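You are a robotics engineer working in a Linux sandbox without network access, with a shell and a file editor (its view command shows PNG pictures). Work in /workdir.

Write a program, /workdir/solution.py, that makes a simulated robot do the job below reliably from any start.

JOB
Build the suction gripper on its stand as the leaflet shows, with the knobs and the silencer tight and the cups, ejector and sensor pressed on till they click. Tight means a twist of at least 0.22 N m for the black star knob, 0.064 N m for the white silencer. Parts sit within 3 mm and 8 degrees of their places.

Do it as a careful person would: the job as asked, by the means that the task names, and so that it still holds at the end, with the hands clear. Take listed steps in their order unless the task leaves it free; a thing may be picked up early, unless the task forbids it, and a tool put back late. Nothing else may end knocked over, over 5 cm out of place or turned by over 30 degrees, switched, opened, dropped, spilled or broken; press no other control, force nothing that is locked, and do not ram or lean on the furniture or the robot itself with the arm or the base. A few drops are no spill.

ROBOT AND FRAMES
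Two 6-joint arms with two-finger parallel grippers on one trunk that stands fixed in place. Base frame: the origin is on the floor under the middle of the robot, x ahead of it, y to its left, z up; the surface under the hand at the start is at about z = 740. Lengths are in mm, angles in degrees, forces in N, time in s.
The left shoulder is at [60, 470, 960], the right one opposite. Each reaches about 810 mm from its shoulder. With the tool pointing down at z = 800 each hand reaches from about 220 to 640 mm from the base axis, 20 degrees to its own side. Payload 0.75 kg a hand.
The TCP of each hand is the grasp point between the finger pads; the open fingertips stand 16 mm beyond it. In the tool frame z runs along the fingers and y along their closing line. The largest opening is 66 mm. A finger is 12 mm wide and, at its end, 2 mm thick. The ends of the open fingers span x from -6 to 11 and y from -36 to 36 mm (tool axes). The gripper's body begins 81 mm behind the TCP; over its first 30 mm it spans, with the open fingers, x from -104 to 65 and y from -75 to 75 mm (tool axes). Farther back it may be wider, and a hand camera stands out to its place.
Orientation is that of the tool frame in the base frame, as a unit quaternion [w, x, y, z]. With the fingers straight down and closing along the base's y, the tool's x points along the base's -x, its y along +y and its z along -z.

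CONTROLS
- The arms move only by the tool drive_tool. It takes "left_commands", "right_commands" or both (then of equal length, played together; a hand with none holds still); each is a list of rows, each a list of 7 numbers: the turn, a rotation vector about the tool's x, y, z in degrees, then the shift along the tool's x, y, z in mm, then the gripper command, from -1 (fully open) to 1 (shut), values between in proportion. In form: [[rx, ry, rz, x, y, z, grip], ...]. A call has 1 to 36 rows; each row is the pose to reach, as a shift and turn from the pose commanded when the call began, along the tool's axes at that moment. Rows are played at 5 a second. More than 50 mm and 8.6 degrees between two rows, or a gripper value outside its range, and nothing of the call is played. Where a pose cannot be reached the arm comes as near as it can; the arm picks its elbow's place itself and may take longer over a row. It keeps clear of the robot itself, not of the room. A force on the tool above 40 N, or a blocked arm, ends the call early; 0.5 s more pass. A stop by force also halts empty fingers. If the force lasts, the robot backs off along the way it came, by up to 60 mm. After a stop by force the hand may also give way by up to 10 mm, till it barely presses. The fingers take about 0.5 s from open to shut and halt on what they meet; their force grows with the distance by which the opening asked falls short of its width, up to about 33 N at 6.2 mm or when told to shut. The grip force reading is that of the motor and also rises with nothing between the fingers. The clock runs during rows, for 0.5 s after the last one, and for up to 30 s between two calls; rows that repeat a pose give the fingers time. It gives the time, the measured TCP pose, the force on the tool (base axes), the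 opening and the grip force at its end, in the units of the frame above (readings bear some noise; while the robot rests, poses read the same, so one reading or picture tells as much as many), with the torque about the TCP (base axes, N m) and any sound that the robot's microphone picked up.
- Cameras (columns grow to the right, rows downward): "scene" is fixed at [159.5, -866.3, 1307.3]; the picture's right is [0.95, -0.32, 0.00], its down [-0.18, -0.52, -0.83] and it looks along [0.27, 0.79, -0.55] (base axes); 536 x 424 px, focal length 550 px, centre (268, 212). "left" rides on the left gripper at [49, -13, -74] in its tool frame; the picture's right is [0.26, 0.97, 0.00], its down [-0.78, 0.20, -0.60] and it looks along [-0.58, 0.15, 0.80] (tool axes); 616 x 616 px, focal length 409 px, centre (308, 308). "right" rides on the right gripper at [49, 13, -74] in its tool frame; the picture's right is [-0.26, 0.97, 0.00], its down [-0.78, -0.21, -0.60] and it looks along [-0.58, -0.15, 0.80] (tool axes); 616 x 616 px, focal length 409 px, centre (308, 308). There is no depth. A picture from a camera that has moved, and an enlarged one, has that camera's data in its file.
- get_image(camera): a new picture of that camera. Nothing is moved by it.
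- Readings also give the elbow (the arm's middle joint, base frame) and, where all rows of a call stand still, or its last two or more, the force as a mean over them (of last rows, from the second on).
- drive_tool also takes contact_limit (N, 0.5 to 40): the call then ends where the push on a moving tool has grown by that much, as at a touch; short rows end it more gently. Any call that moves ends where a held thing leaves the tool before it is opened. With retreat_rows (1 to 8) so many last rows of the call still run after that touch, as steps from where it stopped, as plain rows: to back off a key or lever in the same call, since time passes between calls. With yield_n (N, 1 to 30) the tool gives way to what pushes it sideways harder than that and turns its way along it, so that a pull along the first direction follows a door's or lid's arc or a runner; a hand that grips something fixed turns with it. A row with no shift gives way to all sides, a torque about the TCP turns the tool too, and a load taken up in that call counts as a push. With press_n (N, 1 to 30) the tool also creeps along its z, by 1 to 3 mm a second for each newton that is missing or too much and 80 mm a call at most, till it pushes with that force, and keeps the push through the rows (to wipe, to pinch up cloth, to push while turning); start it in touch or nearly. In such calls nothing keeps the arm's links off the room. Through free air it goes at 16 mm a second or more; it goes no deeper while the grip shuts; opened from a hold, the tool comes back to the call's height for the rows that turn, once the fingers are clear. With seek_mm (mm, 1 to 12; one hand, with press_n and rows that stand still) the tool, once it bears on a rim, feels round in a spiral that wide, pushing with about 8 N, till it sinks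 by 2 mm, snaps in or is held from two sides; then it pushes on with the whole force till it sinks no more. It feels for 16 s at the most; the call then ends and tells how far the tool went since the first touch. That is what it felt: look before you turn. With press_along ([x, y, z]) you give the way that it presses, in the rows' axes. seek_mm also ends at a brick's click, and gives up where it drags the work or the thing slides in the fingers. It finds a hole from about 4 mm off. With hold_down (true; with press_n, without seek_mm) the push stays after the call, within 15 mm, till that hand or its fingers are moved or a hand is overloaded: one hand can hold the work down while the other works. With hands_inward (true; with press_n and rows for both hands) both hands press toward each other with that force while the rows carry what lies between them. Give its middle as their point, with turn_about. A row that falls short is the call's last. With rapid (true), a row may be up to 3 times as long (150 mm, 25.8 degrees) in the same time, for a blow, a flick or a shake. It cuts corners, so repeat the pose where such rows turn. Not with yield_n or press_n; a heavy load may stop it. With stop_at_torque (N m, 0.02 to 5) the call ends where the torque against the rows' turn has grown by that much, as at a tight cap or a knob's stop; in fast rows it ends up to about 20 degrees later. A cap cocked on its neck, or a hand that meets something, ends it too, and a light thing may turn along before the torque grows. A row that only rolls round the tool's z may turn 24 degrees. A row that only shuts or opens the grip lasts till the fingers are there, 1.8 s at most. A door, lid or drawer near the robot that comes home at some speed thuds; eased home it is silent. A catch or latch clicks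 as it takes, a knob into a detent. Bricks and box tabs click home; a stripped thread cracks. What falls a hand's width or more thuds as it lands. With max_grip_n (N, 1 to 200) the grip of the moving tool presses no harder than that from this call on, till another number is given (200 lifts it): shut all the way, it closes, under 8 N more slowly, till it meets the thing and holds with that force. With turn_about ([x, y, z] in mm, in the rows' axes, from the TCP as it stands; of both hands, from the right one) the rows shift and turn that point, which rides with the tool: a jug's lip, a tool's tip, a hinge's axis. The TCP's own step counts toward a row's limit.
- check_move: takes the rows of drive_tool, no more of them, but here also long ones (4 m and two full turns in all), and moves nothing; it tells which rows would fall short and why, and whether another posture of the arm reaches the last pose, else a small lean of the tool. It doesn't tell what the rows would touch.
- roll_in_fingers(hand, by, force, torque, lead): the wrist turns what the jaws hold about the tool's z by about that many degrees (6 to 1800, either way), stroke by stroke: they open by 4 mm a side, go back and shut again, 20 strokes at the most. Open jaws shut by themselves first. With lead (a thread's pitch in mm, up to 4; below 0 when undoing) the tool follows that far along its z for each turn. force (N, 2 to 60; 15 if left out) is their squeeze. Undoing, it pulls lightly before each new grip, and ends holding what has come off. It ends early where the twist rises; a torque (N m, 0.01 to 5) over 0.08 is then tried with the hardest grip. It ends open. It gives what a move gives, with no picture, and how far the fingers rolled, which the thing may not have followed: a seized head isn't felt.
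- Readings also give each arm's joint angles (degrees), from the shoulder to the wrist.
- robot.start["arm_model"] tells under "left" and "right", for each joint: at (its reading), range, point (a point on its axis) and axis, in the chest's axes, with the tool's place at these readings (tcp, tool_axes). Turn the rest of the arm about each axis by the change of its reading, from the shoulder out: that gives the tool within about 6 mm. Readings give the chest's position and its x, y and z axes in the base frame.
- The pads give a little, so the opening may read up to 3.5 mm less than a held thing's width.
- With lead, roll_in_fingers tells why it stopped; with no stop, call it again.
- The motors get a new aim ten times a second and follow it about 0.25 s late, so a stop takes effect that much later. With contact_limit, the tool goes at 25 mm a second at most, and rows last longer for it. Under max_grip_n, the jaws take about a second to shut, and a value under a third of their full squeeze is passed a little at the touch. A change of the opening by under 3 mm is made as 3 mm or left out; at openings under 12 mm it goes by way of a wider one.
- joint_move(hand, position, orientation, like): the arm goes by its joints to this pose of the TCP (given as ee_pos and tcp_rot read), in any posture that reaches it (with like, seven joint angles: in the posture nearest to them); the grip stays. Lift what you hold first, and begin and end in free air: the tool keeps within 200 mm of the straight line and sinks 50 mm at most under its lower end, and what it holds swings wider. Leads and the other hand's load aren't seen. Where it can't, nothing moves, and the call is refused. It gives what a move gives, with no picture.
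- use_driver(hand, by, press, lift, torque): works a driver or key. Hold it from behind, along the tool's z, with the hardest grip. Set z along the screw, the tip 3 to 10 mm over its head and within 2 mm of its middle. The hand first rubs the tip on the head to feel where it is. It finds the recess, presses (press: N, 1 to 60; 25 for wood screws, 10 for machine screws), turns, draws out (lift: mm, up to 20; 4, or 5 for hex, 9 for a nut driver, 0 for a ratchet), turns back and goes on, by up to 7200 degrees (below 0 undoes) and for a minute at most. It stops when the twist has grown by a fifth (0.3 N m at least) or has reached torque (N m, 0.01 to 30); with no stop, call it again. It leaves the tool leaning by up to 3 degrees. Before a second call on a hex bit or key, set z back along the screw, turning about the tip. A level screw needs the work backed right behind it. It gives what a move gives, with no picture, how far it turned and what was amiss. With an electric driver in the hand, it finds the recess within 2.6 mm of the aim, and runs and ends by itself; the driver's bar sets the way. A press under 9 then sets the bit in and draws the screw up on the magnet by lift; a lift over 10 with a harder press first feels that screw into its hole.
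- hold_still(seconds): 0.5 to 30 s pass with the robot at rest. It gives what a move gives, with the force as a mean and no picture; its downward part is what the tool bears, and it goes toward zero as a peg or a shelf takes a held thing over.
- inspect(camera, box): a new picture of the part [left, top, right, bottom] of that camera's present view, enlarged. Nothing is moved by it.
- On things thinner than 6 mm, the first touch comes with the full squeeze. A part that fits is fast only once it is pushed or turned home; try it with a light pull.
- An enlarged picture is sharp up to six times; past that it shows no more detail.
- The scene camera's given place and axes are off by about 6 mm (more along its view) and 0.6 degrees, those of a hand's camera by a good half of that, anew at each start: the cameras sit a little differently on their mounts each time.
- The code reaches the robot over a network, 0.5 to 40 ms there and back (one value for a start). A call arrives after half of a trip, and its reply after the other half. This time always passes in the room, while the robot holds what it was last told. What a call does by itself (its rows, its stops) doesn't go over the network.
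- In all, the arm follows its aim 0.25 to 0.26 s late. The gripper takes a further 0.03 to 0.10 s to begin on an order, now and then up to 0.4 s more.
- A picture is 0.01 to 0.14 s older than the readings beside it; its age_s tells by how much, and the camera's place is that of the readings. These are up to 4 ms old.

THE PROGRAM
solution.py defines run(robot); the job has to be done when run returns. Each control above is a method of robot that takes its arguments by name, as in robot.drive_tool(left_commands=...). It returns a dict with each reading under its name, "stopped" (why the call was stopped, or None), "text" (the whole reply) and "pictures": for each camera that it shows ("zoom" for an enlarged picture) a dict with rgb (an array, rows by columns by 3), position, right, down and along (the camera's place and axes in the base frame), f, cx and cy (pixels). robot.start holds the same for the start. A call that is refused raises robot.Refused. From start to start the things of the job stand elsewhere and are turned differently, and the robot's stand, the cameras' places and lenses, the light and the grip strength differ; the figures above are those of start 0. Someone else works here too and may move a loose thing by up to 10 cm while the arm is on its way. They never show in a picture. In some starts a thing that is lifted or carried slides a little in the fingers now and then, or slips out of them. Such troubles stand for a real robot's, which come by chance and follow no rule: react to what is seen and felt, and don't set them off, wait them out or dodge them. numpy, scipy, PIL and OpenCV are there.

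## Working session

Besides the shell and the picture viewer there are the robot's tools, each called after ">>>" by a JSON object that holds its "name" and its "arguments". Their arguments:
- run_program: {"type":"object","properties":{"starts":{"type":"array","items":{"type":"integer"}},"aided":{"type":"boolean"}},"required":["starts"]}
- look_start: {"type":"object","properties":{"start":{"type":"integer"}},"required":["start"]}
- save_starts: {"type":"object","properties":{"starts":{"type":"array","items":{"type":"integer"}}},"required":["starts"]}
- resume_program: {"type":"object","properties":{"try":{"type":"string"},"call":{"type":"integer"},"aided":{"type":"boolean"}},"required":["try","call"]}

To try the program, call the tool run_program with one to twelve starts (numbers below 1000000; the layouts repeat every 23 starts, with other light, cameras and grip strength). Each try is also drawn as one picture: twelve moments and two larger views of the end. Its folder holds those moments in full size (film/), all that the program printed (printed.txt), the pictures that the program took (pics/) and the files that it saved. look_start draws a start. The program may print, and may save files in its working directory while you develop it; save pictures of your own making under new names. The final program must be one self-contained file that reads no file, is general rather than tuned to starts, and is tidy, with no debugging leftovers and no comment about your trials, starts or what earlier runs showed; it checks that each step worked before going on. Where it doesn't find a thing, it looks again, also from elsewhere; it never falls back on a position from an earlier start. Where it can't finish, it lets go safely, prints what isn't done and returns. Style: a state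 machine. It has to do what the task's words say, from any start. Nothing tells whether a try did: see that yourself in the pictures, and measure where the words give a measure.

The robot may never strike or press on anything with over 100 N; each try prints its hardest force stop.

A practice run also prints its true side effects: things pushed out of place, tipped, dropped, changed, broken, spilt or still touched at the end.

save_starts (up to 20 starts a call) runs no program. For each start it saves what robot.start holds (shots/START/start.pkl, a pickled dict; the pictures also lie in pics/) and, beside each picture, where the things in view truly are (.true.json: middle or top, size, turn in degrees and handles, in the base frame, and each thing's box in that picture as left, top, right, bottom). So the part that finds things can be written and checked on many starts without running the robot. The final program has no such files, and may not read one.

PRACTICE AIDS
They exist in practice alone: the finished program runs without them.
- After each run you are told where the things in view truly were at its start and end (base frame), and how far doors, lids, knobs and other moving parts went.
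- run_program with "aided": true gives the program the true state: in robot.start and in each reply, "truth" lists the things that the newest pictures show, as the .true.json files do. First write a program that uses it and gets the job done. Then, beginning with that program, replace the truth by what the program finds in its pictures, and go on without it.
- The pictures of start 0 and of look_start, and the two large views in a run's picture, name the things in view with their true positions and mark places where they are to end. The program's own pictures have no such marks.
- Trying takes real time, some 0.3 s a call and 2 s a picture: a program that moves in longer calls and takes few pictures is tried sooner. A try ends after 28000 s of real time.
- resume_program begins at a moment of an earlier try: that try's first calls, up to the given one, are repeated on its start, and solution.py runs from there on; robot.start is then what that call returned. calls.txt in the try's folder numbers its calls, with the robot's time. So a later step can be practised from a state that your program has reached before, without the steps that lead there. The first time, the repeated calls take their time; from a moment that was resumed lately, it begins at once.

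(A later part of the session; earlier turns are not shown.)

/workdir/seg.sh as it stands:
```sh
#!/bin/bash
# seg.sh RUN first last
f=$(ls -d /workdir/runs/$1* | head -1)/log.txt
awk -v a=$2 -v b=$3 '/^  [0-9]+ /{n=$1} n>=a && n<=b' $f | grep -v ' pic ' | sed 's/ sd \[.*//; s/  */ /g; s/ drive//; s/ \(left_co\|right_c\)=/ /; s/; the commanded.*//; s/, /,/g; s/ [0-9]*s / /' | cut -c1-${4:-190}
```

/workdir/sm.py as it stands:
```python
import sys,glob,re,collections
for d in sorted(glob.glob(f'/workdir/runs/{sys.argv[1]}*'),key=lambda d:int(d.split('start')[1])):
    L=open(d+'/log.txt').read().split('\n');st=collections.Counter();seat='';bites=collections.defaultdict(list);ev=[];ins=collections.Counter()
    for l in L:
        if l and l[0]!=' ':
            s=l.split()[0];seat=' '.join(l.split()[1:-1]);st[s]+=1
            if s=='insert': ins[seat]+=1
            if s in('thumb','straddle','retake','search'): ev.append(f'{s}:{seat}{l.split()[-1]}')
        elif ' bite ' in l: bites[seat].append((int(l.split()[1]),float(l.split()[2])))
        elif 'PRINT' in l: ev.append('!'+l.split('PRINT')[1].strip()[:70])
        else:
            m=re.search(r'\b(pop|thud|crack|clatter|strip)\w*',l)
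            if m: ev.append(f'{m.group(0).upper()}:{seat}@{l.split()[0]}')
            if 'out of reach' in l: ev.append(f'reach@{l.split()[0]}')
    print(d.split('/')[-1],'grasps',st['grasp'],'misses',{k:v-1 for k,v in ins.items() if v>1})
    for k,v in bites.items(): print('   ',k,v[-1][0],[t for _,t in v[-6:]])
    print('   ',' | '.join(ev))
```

>>> {"name": "run_program", "arguments": {"starts": [28,35,31,33,37,39,40,42,46,47,48,49], "aided": true}}

```text
start 28: the program ran to its end; ended at 1957 s after 973 calls; force stops 0; side effects: none; picture: runs/048_start28/film.png
truly, at the start (base frame, mm): green spring middle [555.0, 289.0, 751.0], turned -157.0 degrees; red cross arm middle [445.0, 372.0, 769.0], turned -92.0 degrees; red cross arm middle [286.0, -95.0, 769.0], turned -71.0 degrees; green spring middle [403.0, 485.0, 751.0], turned 127.0 degrees; green spring middle [481.0, 304.0, 751.0], turned 20.0 degrees; brass collar middle [542.0, 235.0, 746.0], turned -8.0 degrees; brass collar middle [457.0, 463.0, 746.0], turned 126.0 degrees; brass collar middle [481.0, -137.0, 746.0], turned -145.0 degrees; blue suction cup middle [380.0, 534.0, 754.0], turned 81.0 degrees; black star knob middle [529.0, -14.0, 753.0], turned 141.0 degrees; blue suction cup middle [349.0, -355.0, 754.0], turned 39.0 degrees; blue suction cup middle [276.0, -254.0, 754.0], turned 169.0 degrees; grey vacuum ejector middle [286.0, 544.0, 751.0], turned -3.0 degrees; black star knob middle [501.0, 161.0, 753.0], turned 38.0 degrees; white silencer middle [563.0, -220.0, 749.0], turned -114.0 degrees; part sensor middle [363.0, -181.0, 749.0], turned 119.0 degrees
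truly, at the end (base frame, mm): red cross arm middle [350.0, 241.0, 819.0], turned -90.0 degrees; red cross arm middle [350.0, 21.0, 819.0], turned -90.0 degrees; green spring middle [416.0, 241.0, 813.0], turned 112.0 degrees; brass collar middle [415.0, 242.0, 830.0], turned 81.0 degrees; blue suction cup middle [284.0, 241.0, 851.0], turned 20.0 degrees; blue suction cup middle [416.0, 241.0, 851.0], turned 99.0 degrees; black star knob middle [349.0, 21.0, 815.0], turned 139.0 degrees; blue suction cup middle [416.0, 20.0, 851.0], turned 140.0 degrees; blue suction cup middle [284.0, 21.0, 851.0], turned -174.0 degrees; grey vacuum ejector middle [350.0, 159.0, 808.0], turned -90.0 degrees; black star knob middle [350.0, 241.0, 815.0], turned -3.0 degrees; white silencer middle [350.0, 159.0, 833.0], turned 78.0 degrees; part sensor middle [349.0, 85.0, 812.0], turned -57.0 degrees
The suction gripper is built.
done 973 19 cpu 142 MB 342

start 35: the program ran to its end; ended at 1775 s after 892 calls; force stops 0; side effects: none; picture: runs/048_start35/film.png
truly, at the start (base frame, mm): green spring middle [621.0, 281.0, 751.0], turned 62.0 degrees; red cross arm middle [427.0, 269.0, 769.0], turned 132.0 degrees; red cross arm middle [308.0, -284.0, 769.0], turned -106.0 degrees; green spring middle [502.0, -289.0, 751.0], turned 174.0 degrees; brass collar middle [577.0, 131.0, 746.0], turned -104.0 degrees; brass collar middle [511.0, 150.0, 746.0], turned 87.0 degrees; brass collar middle [608.0, -222.0, 746.0], turned 98.0 degrees; green spring middle [551.0, -108.0, 751.0], turned -159.0 degrees; brass collar middle [561.0, -64.0, 746.0], turned 167.0 degrees; blue suction cup middle [294.0, 389.0, 754.0], turned -98.0 degrees; black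 star knob middle [567.0, 186.0, 753.0], turned 124.0 degrees; blue suction cup middle [466.0, -414.0, 754.0], turned -22.0 degrees; blue suction cup middle [548.0, -315.0, 754.0], turned -156.0 degrees; grey vacuum ejector middle [253.0, 226.0, 751.0], turned -10.0 degrees; black star knob middle [563.0, -258.0, 753.0], turned 176.0 degrees; white silencer middle [355.0, -366.0, 749.0], turned 127.0 degrees
truly, at the end (base frame, mm): green spring middle [465.0, 90.0, 813.0], turned 1.0 degrees; red cross arm middle [399.0, 89.0, 819.0], turned 91.0 degrees; red cross arm middle [399.0, -131.0, 819.0], turned -90.0 degrees; brass collar middle [465.0, 90.0, 830.0], turned -120.0 degrees; blue suction cup middle [333.0, 88.0, 851.0], turned -125.0 degrees; blue suction cup middle [465.0, 90.0, 851.0], turned -72.0 degrees; black star knob middle [399.0, 89.0, 815.0], turned 74.0 degrees; blue suction cup middle [465.0, -132.0, 851.0], turned 7.0 degrees; blue suction cup middle [333.0, -131.0, 851.0], turned -112.0 degrees; grey vacuum ejector middle [399.0, 7.0, 808.0], turned 90.0 degrees; black star knob middle [399.0, -131.0, 815.0], turned 169.0 degrees; white silencer middle [399.0, 7.0, 833.0], turned 59.0 degrees; part sensor middle [399.0, -67.0, 812.0], turned 1.0 degrees
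The suction gripper is built.
done 892 19 cpu 119 MB 355

start 31: the program ran to its end; ended at 1816 s after 875 calls; force stops 0; side effects: none; picture: runs/048_start31/film.png
truly, at the start (base frame, mm): green spring middle [509.0, 300.0, 751.0], turned -136.0 degrees; red cross arm middle [368.0, 326.0, 769.0], turned -102.0 degrees; red cross arm middle [506.0, -148.0, 769.0], turned 115.0 degrees; green spring middle [234.0, 259.0, 751.0], turned 127.0 degrees; green spring middle [494.0, -329.0, 751.0], turned -148.0 degrees; brass collar middle [588.0, 322.0, 746.0], turned -95.0 degrees; brass collar middle [618.0, 368.0, 746.0], turned -82.0 degrees; brass collar middle [307.0, -143.0, 746.0], turned 3.0 degrees; green spring middle [611.0, 113.0, 751.0], turned -46.0 degrees; brass collar middle [595.0, 50.0, 746.0], turned -170.0 degrees; blue suction cup middle [590.0, 463.0, 754.0], turned 81.0 degrees; blue suction cup middle [503.0, 440.0, 754.0], turned -5.0 degrees; black star knob middle [524.0, 142.0, 753.0], turned 50.0 degrees; blue suction cup middle [421.0, -263.0, 754.0], turned -155.0 degrees; blue suction cup middle [302.0, -277.0, 754.0], turned 54.0 degrees; grey vacuum ejector middle [276.0, 423.0, 751.0], turned 134.0 degrees
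truly, at the end (base frame, mm): green spring middle [466.0, 189.0, 813.0], turned -163.0 degrees; red cross arm middle [400.0, 189.0, 819.0], turned -90.0 degrees; red cross arm middle [399.0, -31.0, 819.0], turned 90.0 degrees; green spring middle [334.0, 189.0, 813.0], turned 98.0 degrees; green spring middle [333.0, -32.0, 813.0], turned -100.0 degrees; brass collar middle [334.0, 189.0, 830.0], turned -124.0 degrees; brass collar middle [466.0, 189.0, 830.0], turned -112.0 degrees; brass collar middle [333.0, -31.0, 830.0], turned 18.0 degrees; green spring middle [465.0, -31.0, 813.0], turned -61.0 degrees; brass collar middle [465.0, -32.0, 830.0], turned 142.0 degrees; blue suction cup middle [466.0, 188.0, 851.0], turned 35.0 degrees; blue suction cup middle [334.0, 189.0, 851.0], turned -48.0 degrees; black star knob middle [400.0, 189.0, 815.0], turned 49.0 degrees; blue suction cup middle [465.0, -31.0, 851.0], turned -168.0 degrees; blue suction cup middle [333.0, -31.0, 851.0], turned 69.0 degrees; grey vacuum ejector middle [400.0, 107.0, 808.0], turned -90.0 degrees
sensor, grasp: the part does not lift
The suction gripper is built.
done 875 19 cpu 153 MB 354

start 33: the program ran to its end; ended at 1781 s after 885 calls; force stops 0; side effects: none; picture: runs/048_start33/film.png
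truly, at the start (base frame, mm): green spring middle [512.0, 268.0, 751.0], turned -95.0 degrees; red cross arm middle [425.0, 425.0, 769.0], turned 19.0 degrees; red cross arm middle [338.0, -125.0, 769.0], turned 86.0 degrees; green spring middle [663.0, 386.0, 751.0], turned 90.0 degrees; green spring middle [535.0, 163.0, 751.0], turned 47.0 degrees; brass collar middle [453.0, 158.0, 746.0], turned 128.0 degrees; brass collar middle [292.0, 337.0, 746.0], turned 101.0 degrees; brass collar middle [466.0, -41.0, 746.0], turned -31.0 degrees; green spring middle [573.0, 175.0, 751.0], turned 82.0 degrees; brass collar middle [510.0, -328.0, 746.0], turned 119.0 degrees; blue suction cup middle [334.0, 581.0, 754.0], turned -99.0 degrees; blue suction cup middle [251.0, 405.0, 754.0], turned -124.0 degrees; black star knob middle [530.0, 337.0, 753.0], turned 123.0 degrees; blue suction cup middle [379.0, -216.0, 754.0], turned 12.0 degrees; blue suction cup middle [277.0, -246.0, 754.0], turned 108.0 degrees; grey vacuum ejector middle [537.0, 545.0, 751.0], turned 156.0 degrees
truly, at the end (base frame, mm): red cross arm middle [351.0, 240.0, 819.0], turned 89.0 degrees; red cross arm middle [350.0, 20.0, 819.0], turned 91.0 degrees; green spring middle [415.0, 21.0, 813.0], turned 88.0 degrees; green spring middle [284.0, 241.0, 813.0], turned 30.0 degrees; brass collar middle [285.0, 241.0, 830.0], turned 82.0 degrees; brass collar middle [416.0, 21.0, 830.0], turned -81.0 degrees; blue suction cup middle [417.0, 239.0, 851.0], turned -144.0 degrees; blue suction cup middle [285.0, 241.0, 851.0], turned -151.0 degrees; black star knob middle [350.0, 240.0, 815.0], turned 83.0 degrees; blue suction cup middle [416.0, 21.0, 851.0], turned -4.0 degrees; blue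 suction cup middle [284.0, 19.0, 851.0], turned 129.0 degrees; grey vacuum ejector middle [350.0, 158.0, 808.0], turned 90.0 degrees; black star knob middle [349.0, 20.0, 815.0], turned 92.0 degrees; white silencer middle [350.0, 158.0, 833.0], turned -38.0 degrees; part sensor middle [349.0, 84.0, 812.0], turned -44.0 degrees
second right spring, grasp: the hand does not settle over the part
The suction gripper is built.
done 885 19 cpu 135 MB 354

start 37: the program ran to its end; ended at 1882 s after 915 calls; force stops 0; side effects: none; picture: runs/048_start37/film.png
truly, at the start (base frame, mm): green spring middle [239.0, -9.0, 751.0], turned -171.0 degrees; red cross arm middle [431.0, 237.0, 769.0], turned -94.0 degrees; red cross arm middle [716.0, -372.0, 769.0], turned 159.0 degrees; green spring middle [296.0, 93.0, 751.0], turned -64.0 degrees; green spring middle [527.0, -89.0, 751.0], turned 57.0 degrees; brass collar middle [312.0, 321.0, 746.0], turned -9.0 degrees; brass collar middle [277.0, 278.0, 746.0], turned 32.0 degrees; brass collar middle [277.0, -118.0, 746.0], turned -62.0 degrees; green spring middle [562.0, -36.0, 751.0], turned 146.0 degrees; brass collar middle [382.0, -337.0, 746.0], turned 157.0 degrees; blue suction cup middle [599.0, 122.0, 754.0], turned -103.0 degrees; blue suction cup middle [307.0, 415.0, 754.0], turned -27.0 degrees; black star knob middle [527.0, 28.0, 753.0], turned -173.0 degrees; blue suction cup middle [556.0, -280.0, 754.0], turned 143.0 degrees; blue suction cup middle [337.0, -257.0, 754.0], turned -90.0 degrees; grey vacuum ejector middle [492.0, 326.0, 751.0], turned 17.0 degrees
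truly, at the end (base frame, mm): red cross arm middle [398.0, 91.0, 819.0], turned -89.0 degrees; red cross arm middle [400.0, -130.0, 819.0], turned -90.0 degrees; green spring middle [465.0, 92.0, 813.0], turned -108.0 degrees; green spring middle [334.0, -130.0, 813.0], turned 26.0 degrees; brass collar middle [465.0, 92.0, 830.0], turned 34.0 degrees; brass collar middle [332.0, 90.0, 830.0], turned 13.0 degrees; brass collar middle [466.0, -129.0, 830.0], turned -30.0 degrees; green spring middle [466.0, -129.0, 813.0], turned 152.0 degrees; brass collar middle [334.0, -131.0, 830.0], turned 171.0 degrees; blue suction cup middle [464.0, 92.0, 851.0], turned -136.0 degrees; blue suction cup middle [332.0, 90.0, 851.0], turned -73.0 degrees; black star knob middle [400.0, -129.0, 815.0], turned 78.0 degrees; blue suction cup middle [334.0, -130.0, 851.0], turned 173.0 degrees; blue suction cup middle [466.0, -129.0, 851.0], turned -88.0 degrees; grey vacuum ejector middle [399.0, 9.0, 808.0], turned -90.0 degrees; black star knob middle [399.0, 91.0, 815.0], turned 69.0 degrees
The suction gripper is built.
done 915 19 cpu 139 MB 332

start 39: the program ran to its end; ended at 1799 s after 885 calls; force stops 0; side effects: none; picture: runs/048_start39/film.png
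truly, at the start (base frame, mm): green spring middle [590.0, -88.0, 751.0], turned 103.0 degrees; red cross arm middle [336.0, 206.0, 769.0], turned -69.0 degrees; red cross arm middle [651.0, -375.0, 769.0], turned -111.0 degrees; green spring middle [626.0, 162.0, 751.0], turned -162.0 degrees; green spring middle [301.0, -294.0, 751.0], turned -69.0 degrees; brass collar middle [292.0, 332.0, 746.0], turned 10.0 degrees; brass collar middle [520.0, -33.0, 746.0], turned -98.0 degrees; brass collar middle [608.0, -44.0, 746.0], turned 122.0 degrees; green spring middle [570.0, -1.0, 751.0], turned 152.0 degrees; brass collar middle [525.0, -206.0, 746.0], turned 166.0 degrees; blue suction cup middle [475.0, 243.0, 754.0], turned -162.0 degrees; blue suction cup middle [364.0, 328.0, 754.0], turned -124.0 degrees; black star knob middle [553.0, 203.0, 753.0], turned -144.0 degrees; blue suction cup middle [624.0, -207.0, 754.0], turned -59.0 degrees; blue suction cup middle [532.0, -127.0, 754.0], turned -99.0 degrees; grey vacuum ejector middle [316.0, 451.0, 751.0], turned 29.0 degrees
truly, at the end (base frame, mm): green spring middle [465.0, -128.0, 813.0], turned 118.0 degrees; red cross arm middle [401.0, 91.0, 819.0], turned -90.0 degrees; red cross arm middle [399.0, -129.0, 819.0], turned -89.0 degrees; green spring middle [466.0, 91.0, 813.0], turned 168.0 degrees; green spring middle [332.0, -130.0, 813.0], turned -65.0 degrees; brass collar middle [467.0, 90.0, 830.0], turned -5.0 degrees; brass collar middle [465.0, -128.0, 830.0], turned -81.0 degrees; brass collar middle [335.0, 91.0, 830.0], turned 139.0 degrees; green spring middle [335.0, 92.0, 813.0], turned -172.0 degrees; brass collar middle [333.0, -130.0, 830.0], turned -177.0 degrees;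 blue suction cup middle [335.0, 91.0, 851.0], turned 170.0 degrees; blue suction cup middle [467.0, 91.0, 851.0], turned -141.0 degrees; black star knob middle [401.0, 91.0, 815.0], turned 164.0 degrees; blue suction cup middle [465.0, -128.0, 851.0], turned -40.0 degrees; blue suction cup middle [333.0, -130.0, 851.0], turned 142.0 degrees; grey vacuum ejector middle [400.0, 9.0, 808.0], turned -90.0 degrees
The suction gripper is built.
done 885 19 cpu 141 MB 352

start 40: the program ran to its end; ended at 2086 s after 1055 calls; force stops 0; side effects: none; picture: runs/048_start40/film.png
truly, at the start (base frame, mm): green spring middle [587.0, -103.0, 751.0], turned 141.0 degrees; red cross arm middle [412.0, 228.0, 769.0], turned -99.0 degrees; red cross arm middle [654.0, -219.0, 769.0], turned -15.0 degrees; green spring middle [573.0, 132.0, 751.0], turned 23.0 degrees; green spring middle [502.0, -354.0, 751.0], turned 59.0 degrees; brass collar middle [629.0, 75.0, 746.0], turned -79.0 degrees; brass collar middle [413.0, 169.0, 746.0], turned -31.0 degrees; brass collar middle [312.0, -120.0, 746.0], turned 26.0 degrees; green spring middle [284.0, -437.0, 751.0], turned -102.0 degrees; brass collar middle [535.0, -377.0, 746.0], turned -94.0 degrees; blue suction cup middle [371.0, 331.0, 754.0], turned 67.0 degrees; blue suction cup middle [726.0, 295.0, 754.0], turned 139.0 degrees; black star knob middle [577.0, 243.0, 753.0], turned -104.0 degrees; blue suction cup middle [407.0, -385.0, 754.0], turned -39.0 degrees; blue suction cup middle [330.0, -403.0, 754.0], turned 49.0 degrees; grey vacuum ejector middle [567.0, 395.0, 751.0], turned -36.0 degrees
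truly, at the end (base frame, mm): red cross arm middle [448.0, 91.0, 819.0], turned 90.0 degrees; red cross arm middle [450.0, -129.0, 819.0], turned 90.0 degrees; green spring middle [515.0, 91.0, 813.0], turned 67.0 degrees; green spring middle [516.0, -130.0, 813.0], turned 104.0 degrees; brass collar middle [515.0, 91.0, 830.0], turned -94.0 degrees; brass collar middle [515.0, -129.0, 830.0], turned 39.0 degrees; green spring middle [383.0, -129.0, 813.0], turned -65.0 degrees; brass collar middle [383.0, -129.0, 830.0], turned -66.0 degrees; blue suction cup middle [514.0, 91.0, 851.0], turned -58.0 degrees; black star knob middle [449.0, 91.0, 815.0], turned -160.0 degrees; blue suction cup middle [516.0, -129.0, 851.0], turned -8.0 degrees; blue suction cup middle [384.0, -129.0, 851.0], turned 79.0 degrees; grey vacuum ejector middle [449.0, 9.0, 808.0], turned -91.0 degrees; black star knob middle [449.0, -129.0, 815.0], turned -5.0 degrees; white silencer middle [449.0, 9.0, 833.0], turned -28.0 degrees; part sensor middle [449.0, -65.0, 812.0], turned -15.0 degrees
left cross arm, grasp: the part is not where it was
silencer, screw: the hand does not settle round the part
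The suction gripper is built.
done 1055 19 cpu 156 MB 353

start 42: the program ran to its end; ended at 1759 s after 887 calls; force stops 0; side effects: none; picture: runs/048_start42/film.png
truly, at the start (base frame, mm): green spring middle [569.0, 349.0, 751.0], turned 44.0 degrees; red cross arm middle [256.0, 558.0, 769.0], turned -174.0 degrees; red cross arm middle [451.0, -239.0, 769.0], turned -75.0 degrees; green spring middle [577.0, 535.0, 751.0], turned 36.0 degrees; green spring middle [559.0, -70.0, 751.0], turned -43.0 degrees; brass collar middle [560.0, 311.0, 746.0], turned 86.0 degrees; brass collar middle [551.0, 385.0, 746.0], turned 17.0 degrees; brass collar middle [509.0, 80.0, 746.0], turned 94.0 degrees; green spring middle [419.0, -35.0, 751.0], turned -99.0 degrees; brass collar middle [396.0, 79.0, 746.0], turned 174.0 degrees; blue suction cup middle [339.0, 525.0, 754.0], turned 6.0 degrees; blue suction cup middle [443.0, 606.0, 754.0], turned 145.0 degrees; black star knob middle [581.0, 161.0, 753.0], turned 83.0 degrees; blue suction cup middle [556.0, 220.0, 754.0], turned -58.0 degrees; blue suction cup middle [248.0, 124.0, 754.0], turned 62.0 degrees; grey vacuum ejector middle [429.0, 497.0, 751.0], turned 158.0 degrees
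truly, at the end (base frame, mm): red cross arm middle [401.0, 391.0, 819.0], turned 90.0 degrees; red cross arm middle [399.0, 171.0, 819.0], turned 89.0 degrees; green spring middle [333.0, 171.0, 813.0], turned 13.0 degrees; brass collar middle [333.0, 172.0, 830.0], turned 69.0 degrees; blue suction cup middle [467.0, 391.0, 851.0], turned -54.0 degrees; blue suction cup middle [465.0, 169.0, 851.0], turned 144.0 degrees; black star knob middle [400.0, 391.0, 815.0], turned 80.0 degrees; blue suction cup middle [333.0, 172.0, 851.0], turned -71.0 degrees; blue suction cup middle [335.0, 391.0, 851.0], turned 79.0 degrees; grey vacuum ejector middle [400.0, 309.0, 808.0], turned -90.0 degrees; black star knob middle [399.0, 171.0, 815.0], turned 170.0 degrees; white silencer middle [400.0, 309.0, 833.0], turned -8.0 degrees; part sensor middle [399.0, 235.0, 812.0], turned -17.0 degrees; gripper beam middle [400.0, 281.0, 784.0], turned -90.0 degrees
The suction gripper is built.
done 887 19 cpu 123 MB 328

start 46: the program ran to its end; ended at 1825 s after 908 calls; force stops 0; side effects: none; picture: runs/048_start46/film.png
truly, at the start (base frame, mm): green spring middle [282.0, 51.0, 751.0], turned 8.0 degrees; red cross arm middle [293.0, 291.0, 769.0], turned 178.0 degrees; red cross arm middle [439.0, -327.0, 769.0], turned 88.0 degrees; green spring middle [383.0, 207.0, 751.0], turned 109.0 degrees; green spring middle [352.0, -380.0, 751.0], turned -180.0 degrees; brass collar middle [672.0, 312.0, 746.0], turned -124.0 degrees; brass collar middle [404.0, 397.0, 746.0], turned -12.0 degrees; brass collar middle [458.0, -387.0, 746.0], turned -145.0 degrees; green spring middle [515.0, -47.0, 751.0], turned -8.0 degrees; brass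 collar middle [618.0, -192.0, 746.0], turned 17.0 degrees; blue suction cup middle [454.0, 236.0, 754.0], turned -178.0 degrees; blue suction cup middle [556.0, 267.0, 754.0], turned 123.0 degrees; black star knob middle [454.0, 178.0, 753.0], turned 115.0 degrees; blue suction cup middle [335.0, -439.0, 754.0], turned 33.0 degrees; blue suction cup middle [280.0, -285.0, 754.0], turned 65.0 degrees; grey vacuum ejector middle [536.0, 193.0, 751.0], turned -45.0 degrees
truly, at the end (base frame, mm): green spring middle [465.0, 89.0, 813.0], turned -33.0 degrees; red cross arm middle [400.0, 90.0, 819.0], turned -90.0 degrees; red cross arm middle [399.0, -129.0, 819.0], turned 90.0 degrees; green spring middle [334.0, 90.0, 813.0], turned 82.0 degrees; green spring middle [333.0, -129.0, 813.0], turned -154.0 degrees; brass collar middle [465.0, 90.0, 830.0], turned -167.0 degrees; brass collar middle [334.0, 89.0, 830.0], turned -55.0 degrees; brass collar middle [333.0, -130.0, 830.0], turned -114.0 degrees; green spring middle [465.0, -129.0, 813.0], turned 8.0 degrees; blue suction cup middle [334.0, 89.0, 851.0], turned 153.0 degrees; blue suction cup middle [466.0, 90.0, 851.0], turned 94.0 degrees; black star knob middle [399.0, 90.0, 815.0], turned 107.0 degrees; blue suction cup middle [333.0, -129.0, 851.0], turned 66.0 degrees; grey vacuum ejector middle [399.0, 8.0, 808.0], turned -90.0 degrees; white silencer middle [399.0, 8.0, 833.0], turned -68.0 degrees
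The suction gripper is built.
done 908 19 cpu 143 MB 356

start 47: the program ran to its end; ended at 2084 s after 1025 calls; force stops 0; side effects: none; picture: runs/048_start47/film.png
truly, at the start (base frame, mm): green spring middle [285.0, 169.0, 751.0], turned 162.0 degrees; red cross arm middle [453.0, 234.0, 769.0], turned -84.0 degrees; red cross arm middle [673.0, -339.0, 769.0], turned 19.0 degrees; green spring middle [435.0, 315.0, 751.0], turned -99.0 degrees; green spring middle [531.0, -185.0, 751.0], turned -34.0 degrees; brass collar middle [580.0, 102.0, 746.0], turned 146.0 degrees; brass collar middle [641.0, 405.0, 746.0], turned 83.0 degrees; brass collar middle [603.0, -423.0, 746.0], turned 96.0 degrees; green spring middle [608.0, 141.0, 751.0], turned 137.0 degrees; brass collar middle [513.0, -225.0, 746.0], turned 118.0 degrees; blue suction cup middle [476.0, 393.0, 754.0], turned -14.0 degrees; blue suction cup middle [450.0, 510.0, 754.0], turned -72.0 degrees; black star knob middle [597.0, 200.0, 753.0], turned 153.0 degrees; blue suction cup middle [327.0, -391.0, 754.0], turned 128.0 degrees; blue suction cup middle [351.0, -70.0, 754.0], turned 63.0 degrees; grey vacuum ejector middle [635.0, 270.0, 751.0], turned -78.0 degrees
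truly, at the end (base frame, mm): green spring middle [383.0, 141.0, 813.0], turned 148.0 degrees; red cross arm middle [450.0, 140.0, 819.0], turned 90.0 degrees; red cross arm middle [449.0, -79.0, 819.0], turned -90.0 degrees; green spring middle [516.0, 140.0, 813.0], turned -115.0 degrees; green spring middle [515.0, -80.0, 813.0], turned -19.0 degrees; brass collar middle [384.0, 141.0, 830.0], turned -20.0 degrees; brass collar middle [515.0, 141.0, 830.0], turned 38.0 degrees; brass collar middle [384.0, -79.0, 830.0], turned 154.0 degrees; green spring middle [384.0, -79.0, 813.0], turned 101.0 degrees; brass collar middle [515.0, -80.0, 830.0], turned 19.0 degrees; blue suction cup middle [516.0, 140.0, 851.0], turned -46.0 degrees; blue suction cup middle [384.0, 140.0, 851.0], turned -121.0 degrees; black star knob middle [449.0, 141.0, 815.0], turned 110.0 degrees; blue suction cup middle [383.0, -79.0, 851.0], turned 157.0 degrees; blue suction cup middle [515.0, -80.0, 851.0], turned 105.0 degrees; grey vacuum ejector middle [449.0, 59.0, 808.0], turned 89.0 degrees
The suction gripper is built.
done 1025 19 cpu 145 MB 332

start 48: the program ran to its end; ended at 1807 s after 880 calls; force stops 0; side effects: none; picture: runs/048_start48/film.png
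truly, at the start (base frame, mm): green spring middle [655.0, 272.0, 751.0], turned 45.0 degrees; red cross arm middle [343.0, 447.0, 769.0], turned 51.0 degrees; red cross arm middle [422.0, -315.0, 769.0], turned 105.0 degrees; green spring middle [504.0, 24.0, 751.0], turned 21.0 degrees; green spring middle [408.0, -237.0, 751.0], turned -17.0 degrees; brass collar middle [557.0, -70.0, 746.0], turned -136.0 degrees; brass collar middle [350.0, -377.0, 746.0], turned -39.0 degrees; green spring middle [336.0, -255.0, 751.0], turned 154.0 degrees; blue suction cup middle [465.0, 255.0, 754.0], turned 141.0 degrees; blue suction cup middle [245.0, 281.0, 754.0], turned 40.0 degrees; black star knob middle [523.0, 78.0, 753.0], turned 154.0 degrees; blue suction cup middle [572.0, -210.0, 754.0], turned -27.0 degrees; blue suction cup middle [474.0, -423.0, 754.0], turned -178.0 degrees; grey vacuum ejector middle [560.0, 241.0, 751.0], turned 130.0 degrees; white silencer middle [556.0, -155.0, 749.0], turned 144.0 degrees; part sensor middle [591.0, -424.0, 749.0], turned -66.0 degrees
truly, at the end (base frame, mm): green spring middle [466.0, 90.0, 813.0], turned 15.0 degrees; red cross arm middle [400.0, 90.0, 819.0], turned 90.0 degrees; red cross arm middle [399.0, -128.0, 819.0], turned 90.0 degrees; green spring middle [334.0, 90.0, 813.0], turned -11.0 degrees; green spring middle [332.0, -128.0, 813.0], turned 1.0 degrees; brass collar middle [466.0, 90.0, 830.0], turned -172.0 degrees; brass collar middle [334.0, 90.0, 830.0], turned -152.0 degrees; brass collar middle [333.0, -128.0, 830.0], turned -9.0 degrees; green spring middle [465.0, -128.0, 813.0], turned 168.0 degrees; brass collar middle [465.0, -128.0, 830.0], turned 150.0 degrees; blue suction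 cup middle [466.0, 90.0, 851.0], turned 128.0 degrees; blue suction cup middle [334.0, 90.0, 851.0], turned 11.0 degrees; black star knob middle [400.0, 91.0, 815.0], turned -82.0 degrees; blue suction cup middle [465.0, -129.0, 851.0], turned -9.0 degrees; blue suction cup middle [333.0, -128.0, 851.0], turned -135.0 degrees; grey vacuum ejector middle [399.0, 9.0, 808.0], turned -91.0 degrees
first left collar, approach: the part is not where it was
The suction gripper is built.
done 880 19 cpu 141 MB 354

start 49: the program ran to its end; ended at 1865 s after 938 calls; force stops 0; side effects: none; picture: runs/048_start49/film.png
truly, at the start (base frame, mm): green spring middle [593.0, 228.0, 751.0], turned 89.0 degrees; red cross arm middle [592.0, 346.0, 769.0], turned 147.0 degrees; red cross arm middle [411.0, -525.0, 769.0], turned -152.0 degrees; green spring middle [258.0, 39.0, 751.0], turned 134.0 degrees; green spring middle [525.0, 46.0, 751.0], turned -28.0 degrees; brass collar middle [423.0, 355.0, 746.0], turned -88.0 degrees; brass collar middle [368.0, 349.0, 746.0], turned -175.0 degrees; brass collar middle [477.0, -311.0, 746.0], turned 81.0 degrees; green spring middle [263.0, -196.0, 751.0], turned 165.0 degrees; brass collar middle [250.0, -117.0, 746.0], turned 63.0 degrees; blue suction cup middle [581.0, -35.0, 754.0], turned -156.0 degrees; blue suction cup middle [484.0, 388.0, 754.0], turned -160.0 degrees; black star knob middle [577.0, 99.0, 753.0], turned -119.0 degrees; blue suction cup middle [515.0, -156.0, 754.0], turned 140.0 degrees; blue suction cup middle [318.0, -309.0, 754.0], turned -168.0 degrees; grey vacuum ejector middle [386.0, 230.0, 751.0], turned -83.0 degrees
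truly, at the end (base frame, mm): green spring middle [465.0, 90.0, 813.0], turned 55.0 degrees; red cross arm middle [399.0, 91.0, 819.0], turned 90.0 degrees; red cross arm middle [400.0, -129.0, 819.0], turned -90.0 degrees; green spring middle [465.0, -130.0, 813.0], turned 115.0 degrees; green spring middle [333.0, 91.0, 813.0], turned 103.0 degrees; brass collar middle [333.0, 91.0, 830.0], turned -114.0 degrees; brass collar middle [465.0, 91.0, 830.0], turned 157.0 degrees; brass collar middle [466.0, -130.0, 830.0], turned 112.0 degrees; green spring middle [334.0, -129.0, 813.0], turned 161.0 degrees; brass collar middle [334.0, -130.0, 830.0], turned 63.0 degrees; blue suction cup middle [333.0, 90.0, 851.0], turned -35.0 degrees; blue suction cup middle [465.0, 91.0, 851.0], turned 164.0 degrees; black star knob middle [399.0, 91.0, 815.0], turned -163.0 degrees; blue suction cup middle [466.0, -130.0, 851.0], turned 47.0 degrees; blue suction cup middle [334.0, -129.0, 851.0], turned -155.0 degrees; grey vacuum ejector middle [399.0, 9.0, 808.0], turned 90.0 degrees
silencer, screw: the hand does not settle round the part
The suction gripper is built.
done 938 19 cpu 132 MB 357
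```

```bash
cd /workdir; python3 sm.py 048 | grep -v "star knob -\?[0-9]* \[" | sed 's/!The suction gripper is built.*//' | cut -c1-240; python3 sm.py 048 | grep "star knob -\?[0-9]* \[" | awk '{printf "%s %s %s; ", $4,$(NF-1),$NF}'
```

```text
048_start28 grasps 24 misses {'second right cup': 5}
    silencer -36 [0.08, 0.14, 0.14, 0.09, 0.26, 0.29]
    
048_start31 grasps 26 misses {}
    silencer -18 [0.13, 0.09, 0.12, 0.11, 0.25, 0.34]
    !sensor, grasp: the part does not lift | 
048_start33 grasps 24 misses {'left cross arm': 1}
    silencer -36 [0.16, 0.16, 0.17, 0.23, 0.29, 0.34]
    thumb:ejector@434 | !second right spring, grasp: the hand does not settle over the part | 
048_start35 grasps 23 misses {}
    silencer -72 [0.14, 0.06, 0.11, 0.17, 0.29, 0.29]
    
048_start37 grasps 25 misses {'left cross arm': 1}
    silencer -36 [0.14, 0.17, 0.18, 0.23, 0.26, 0.34]
    
048_start39 grasps 23 misses {}
    silencer -36 [0.12, 0.16, 0.13, 0.18, 0.24, 0.29]
    POP:silencer@502 | straddle:silencer@508 | thumb:silencer@511 | retake:silencer@536 | 
048_start40 grasps 27 misses {'second left cup': 1}
    silencer -72 [0.08, 0.08, 0.05, 0.11, 0.21, 0.31]
    !left cross arm, grasp: the part is not where it was | thumb:ejector@499 | retake:silencer@582 | !silencer, screw: the hand does not settle round the part | retake:silencer@673 | thumb:second left cup@968 | 
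048_start42 grasps 27 misses {}
    silencer -54 [0.1, 0.12, 0.24, 0.22, 0.34, 0.3]
    
048_start46 grasps 26 misses {}
    silencer -72 [0.11, 0.17, 0.26, 0.21, 0.27, 0.27]
    
048_start47 grasps 26 misses {'left cross arm': 1, 'second right spring': 1}
    silencer -126 [0.26, 0.23, 0.26, 0.15, 0.25, 0.29]
    
048_start48 grasps 23 misses {'left cross arm': 1}
    silencer -36 [0.07, 0.11, 0.11, 0.09, 0.21, 0.34]
    thumb:ejector@421 | !first left collar, approach: the part is not where it was | 
048_start49 grasps 24 misses {'first left cup': 4}
    silencer -54 [0.11, 0.1, 0.11, 0.11, 0.32, 0.31]
    !silencer, screw: the hand does not settle round the part | retake:silencer@522 | 
-18 0.66, 0.66]; 0 0.4, 0.52]; -18 0.72, 0.71]; -18 0.58, 0.48]; 0 0.43, 0.51]; -18 0.72, 0.68]; -18 0.66, 0.63]; -18 0.79, 0.73]; 0 0.47, 0.59]; -18 0.69, 0.64]; -36 0.59, 0.6]; 0 0.48, 0.76]; -144 0.44, 0.6]; 0 0.4, 0.66]; 0 0.6, 0.63]; -18 0.62, 0.58]; 0 0.42, 0.67]; 0 0.39, 0.63]; -18 0.48, 0.44]; 0 0.53, 0.63]; -36 0.56, 0.56]; 0 0.47, 0.63]; -18 0.59, 0.59]; -18 0.72, 0.68]; 
```

```bash
cd /workdir; n=$(grep -n "does not lift" runs/048_start31/log.txt | cut -d: -f1); sed -n "$((n-14)),$((n+32))p" runs/048_start31/log.txt | grep -v "drift\|base\|stand" | sed 's/  */ /g; s/ drive//; s/, /,/g' | cut -c1-200
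```

```text
 part sup 1.00 n 71 err 0.45 sd [0.38,0.4,0.55,0.19,0.86,0.74]
 moved [ 0. 0. -0. 0. -0.1 -0.1]
grasp sensor @335
 move left lean -128 w 18 [32.0,32.0] pad [ 2.5 0. 11.5] cost 10.40 seated False at [525. 5.2 748.3]
 336 691s l left_co=23 p[508.0,-8.5,773.0] F[1.31,-1.12,3.12] M[0.1,0.05,0.01] w31.8 g0.0 
 337 pic l
 part sup 0.94 n 112 err 0.53 sd [0.35,0.4,0.28,0.11,0.28,0.28]
 moved [ 0.1 -0. 0.2 -0. 0.6 0.8]
 338 693s l left_co=9 p[508.8,-8.9,772.0] F[-10.14,8.87,3.26] M[0.1,0.06,-0.04] w31.8 g0.1 
 339 695s l left_co=9 p[509.6,-8.1,770.0] F[-12.37,10.73,3.57] M[0.02,0.09,0.04] w31.8 g0.1 
 340 697s l left_co=7 p[508.9,-7.5,747.9] F[-12.15,10.18,4.56] M[0.1,0.08,-0.01] w31.8 g0.0 
 341 698s l left_co=2 max_gri=200 p[509.8,-8.0,748.2] F[-8.78,7.53,3.22] M[0.04,0.07,-0.05] w16.3 g32.9 
 closed 16.30 [-0.1 0.1 -0. -0.3 1.2 -0. ]
 342 701s l left_co=7 p[506.8,-6.1,773.2] F[13.12,-10.15,-5.79] M[-0.08,-0.1,-0.05] w0.0 g26.0 stopped in row 7 (left hand): the held thing left the tool; the commanded pose is now the measured one 
 PRINT sensor,grasp: the part does not lift
recover sensor @342
 343 702s l left_co=2 p[508.0,-6.2,773.6] F[-1.3,1.51,0.4] M[0.01,0.06,-0.11] w11.8 g0.2 
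 344 704s l left_co=8 p[506.0,-5.3,798.9] F[6.28,-5.5,-4.9] M[-0.05,-0.09,0.02] w11.8 g0.1 
look_round sensor @344
 345 708s l left_co=18 p[500.0,84.6,979.4] F[3.5,-2.43,-3.06] M[-0.03,-0.07,-0.09] w65.9 g0.1 
 346 pic l
 347 716s l left_co=28 p[436.9,44.6,968.0] F[8.39,-9.25,0.74] M[-0.08,0.0,-0.08] w65.9 g0.2 
 348 pic l
choose sensor @348
approach sensor @348
 349 729s l left_co=32 p[504.4,57.8,823.1] F[-0.86,-0.42,2.62] M[0.04,0.04,0.01] w65.9 g0.1 
 350 pic l
 part sup 0.99 n 71 err 0.40 sd [0.38,0.4,0.54,0.16,0.85,0.73]
 moved [ 0. 0. -0. 0. -0.1 -0.1]
grasp sensor @350
 move left lean -128 w 18 [32.0,32.0] pad [ 2.5 0. 11.5] cost 11.65 seated False at [522.3 10.4 748.4]
 351 739s l left_co=20 p[506.3,-4.2,775.4] F[2.41,-1.98,2.92] M[0.1,0.07,0.0] w31.8 g0.1 
 352 pic l
 part sup 0.92 n 116 err 0.48 sd [0.35,0.4,0.26,0.08,0.28,0.29]
 moved [ 0.1 -0. 0. -0.2 0.4 0.7]
 353 742s l left_co=9 p[506.5,-2.6,769.8] F[-12.08,10.42,3.95] M[0.08,0.12,-0.06] w31.8 g0.1 
 354 744s l left_co=7 p[505.8,-2.7,747.3] F[-12.22,10.15,4.23] M[0.08,0.06,-0.01] w31.8 g0.1 
 355 745s l left_co=2 max_gri=200 p[506.2,-3.1,747.4] F[-13.09,10.44,4.28] M[0.01,-0.03,0.11] w16.3 g32.9 
 closed 16.30 [-0.1 -0.3 0.2 -0.8 0.8 0.3]
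 356 747s l left_co=7 p[503.8,-1.9,772.2] F[14.31,-11.5,-6.47] M[-0.08,-0.06,0.02] w16.3 g32.9 
align sensor @356
 357 755s l left_co=36 p[518.2,494.8,757.5] F[-0.57,-0.17,2.41] M[0.01,0.16,0.01] w16.3 g33.0 
 358 756s l left_co=3 p[518.1,494.8,757.3] F[-0.9,-0.53,2.68] M[0.0,0.16,-0.02] w16.3 g33.0 
 359 pic l
 load sup 0.98 n 90 err 0.37 sd [0.65,0.43,0.57,0.21,0.1,0.39]
 in hand [-0. 0. -0.3 0.2 0.3 -0.6]
 OFFSET [-1.3 -3.2 10.6] [-1. 0. 0.3]
```

```bash
cd /workdir; for f in $(grep -l "held thing left" runs/*/log.txt); do awk -v f=$f '/^[a-z]/{s=$0} /held thing left/{print substr(f,6,12), s, $1, $6,$7,$8}' $f; done; ./seg.sh 048_start49 505 522 150 | grep -v "drift\|base\|stand " | tail -32
```

```text
023_start0/l fasten left star knob @99 126 press_n=3 stop_at=0.3 p[393.1,
028_start0/l align ejector @233 234 p[496.9, 454.0, 930.5]
031_start17/ release silencer @212 214 p[448.0, 6.3, 859.3]
031_start4/l screw silencer @207 251 rapid=True p[347.9, 148.7,
045_start24/ release left star knob @370 373 p[442.7, 135.7, 835.1]
048_start31/ grasp sensor @335 342 p[506.8, -6.1, 773.2]
048_start40/ screw silencer @587 649 p[452.0, 14.4, 828.7]
 506 r 2 max_gri=4 p[398.7,10.2,843.9] F[-2.66,-3.51,-0.04] M[0.13,-0.14,-0.02] w17.2 g6.2 
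 gripped [ 0.9 -2.1 29.2]
 507 r 9 p[395.7,11.1,842.8] F[-8.1,-11.8,3.3] M[0.16,-0.07,0.1] w17.2 g5.4 
 508 r 3 p[395.8,11.8,842.5] F[-9.5,-12.4,2.8] M[0.14,-0.13,0.15] w17.2 g5.3 
 bite 336 0.13 [ 1.1 2.4 28. ] 0.53
 509 r 2 p[394.7,9.6,836.3] F[-2.51,-3.48,1.99] M[0.04,-0.09,0.12] w32.4 g0.2 
 510 r 5 p[395.4,13.0,844.2] F[8.6,13.5,-0.8] M[-0.03,0.09,-0.03] w32.4 g0.1 
 511 r 9 p[397.7,9.1,846.8] F[-11.7,-14.3,-0.4] M[0.01,-0.09,-0.11] w32.4 g0.0 
 512 r 3 p[397.6,9.6,846.3] F[-12.3,-16.2,-0.2] M[0.09,-0.06,-0.13] w32.4 g0.0 
 regrip miss [-1.2 -2.6 1.1]
 513 r 4 p[398.7,11.1,849.2] F[-11.82,-15.94,-0.35] M[0.09,-0.02,-0.05] w32.4 g0.1 
 settled miss [-0.1 -1.1 4. ]
 514 r 4 p[395.0,6.5,840.2] F[13.72,18.29,-1.9] M[-0.08,0.08,-0.1] w32.4 g0.0 
 settled miss [-3.9 -5.7 -4.9]
 515 r 4 p[397.9,10.1,850.4] F[-12.41,-16.1,-0.56] M[0.08,-0.09,-0.07] w32.4 g0.0 
 settled miss [-0.9 -2.1 5.2]
 516 r 4 p[396.8,8.0,839.4] F[7.43,10.27,0.36] M[-0.03,0.12,0.01] w32.4 g0.0 
 settled miss [-2. -4.2 -5.7]
 517 r 4 p[400.6,13.9,851.7] F[2.09,2.83,0.42] M[-0.13,0.0,0.01] w32.4 g0.0 
 settled miss [1.8 1.7 6.4]
 518 r 4 p[396.6,8.1,839.4] F[2.72,3.66,-0.85] M[0.13,-0.02,0.01] w32.4 g0.0 
 settled miss [-2.2 -4.1 -5.7]
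 PRINT silencer,screw: the hand does not settle round the part
recover silencer @518
release silencer @518
 519 r 3 p[396.6,8.0,839.3] F[10.1,14.4,-0.5] M[0.03,0.05,-0.04] w32.4 g0.1 
 520 r 2 p[396.4,7.3,838.3] F[5.33,7.6,-0.52] M[-0.05,0.09,-0.01] w25.4 g0.0 
 521 r 8 p[396.4,7.3,880.4] F[-9.22,-12.98,-1.94] M[0.13,-0.07,0.1] w25.4 g0.1 
verify silencer @521
 seated sup 0.90 n 63 err 0.33
 VERIFY [-0. 0.3 0.1 -0. 0.3 0.7]
retake silencer @522
```

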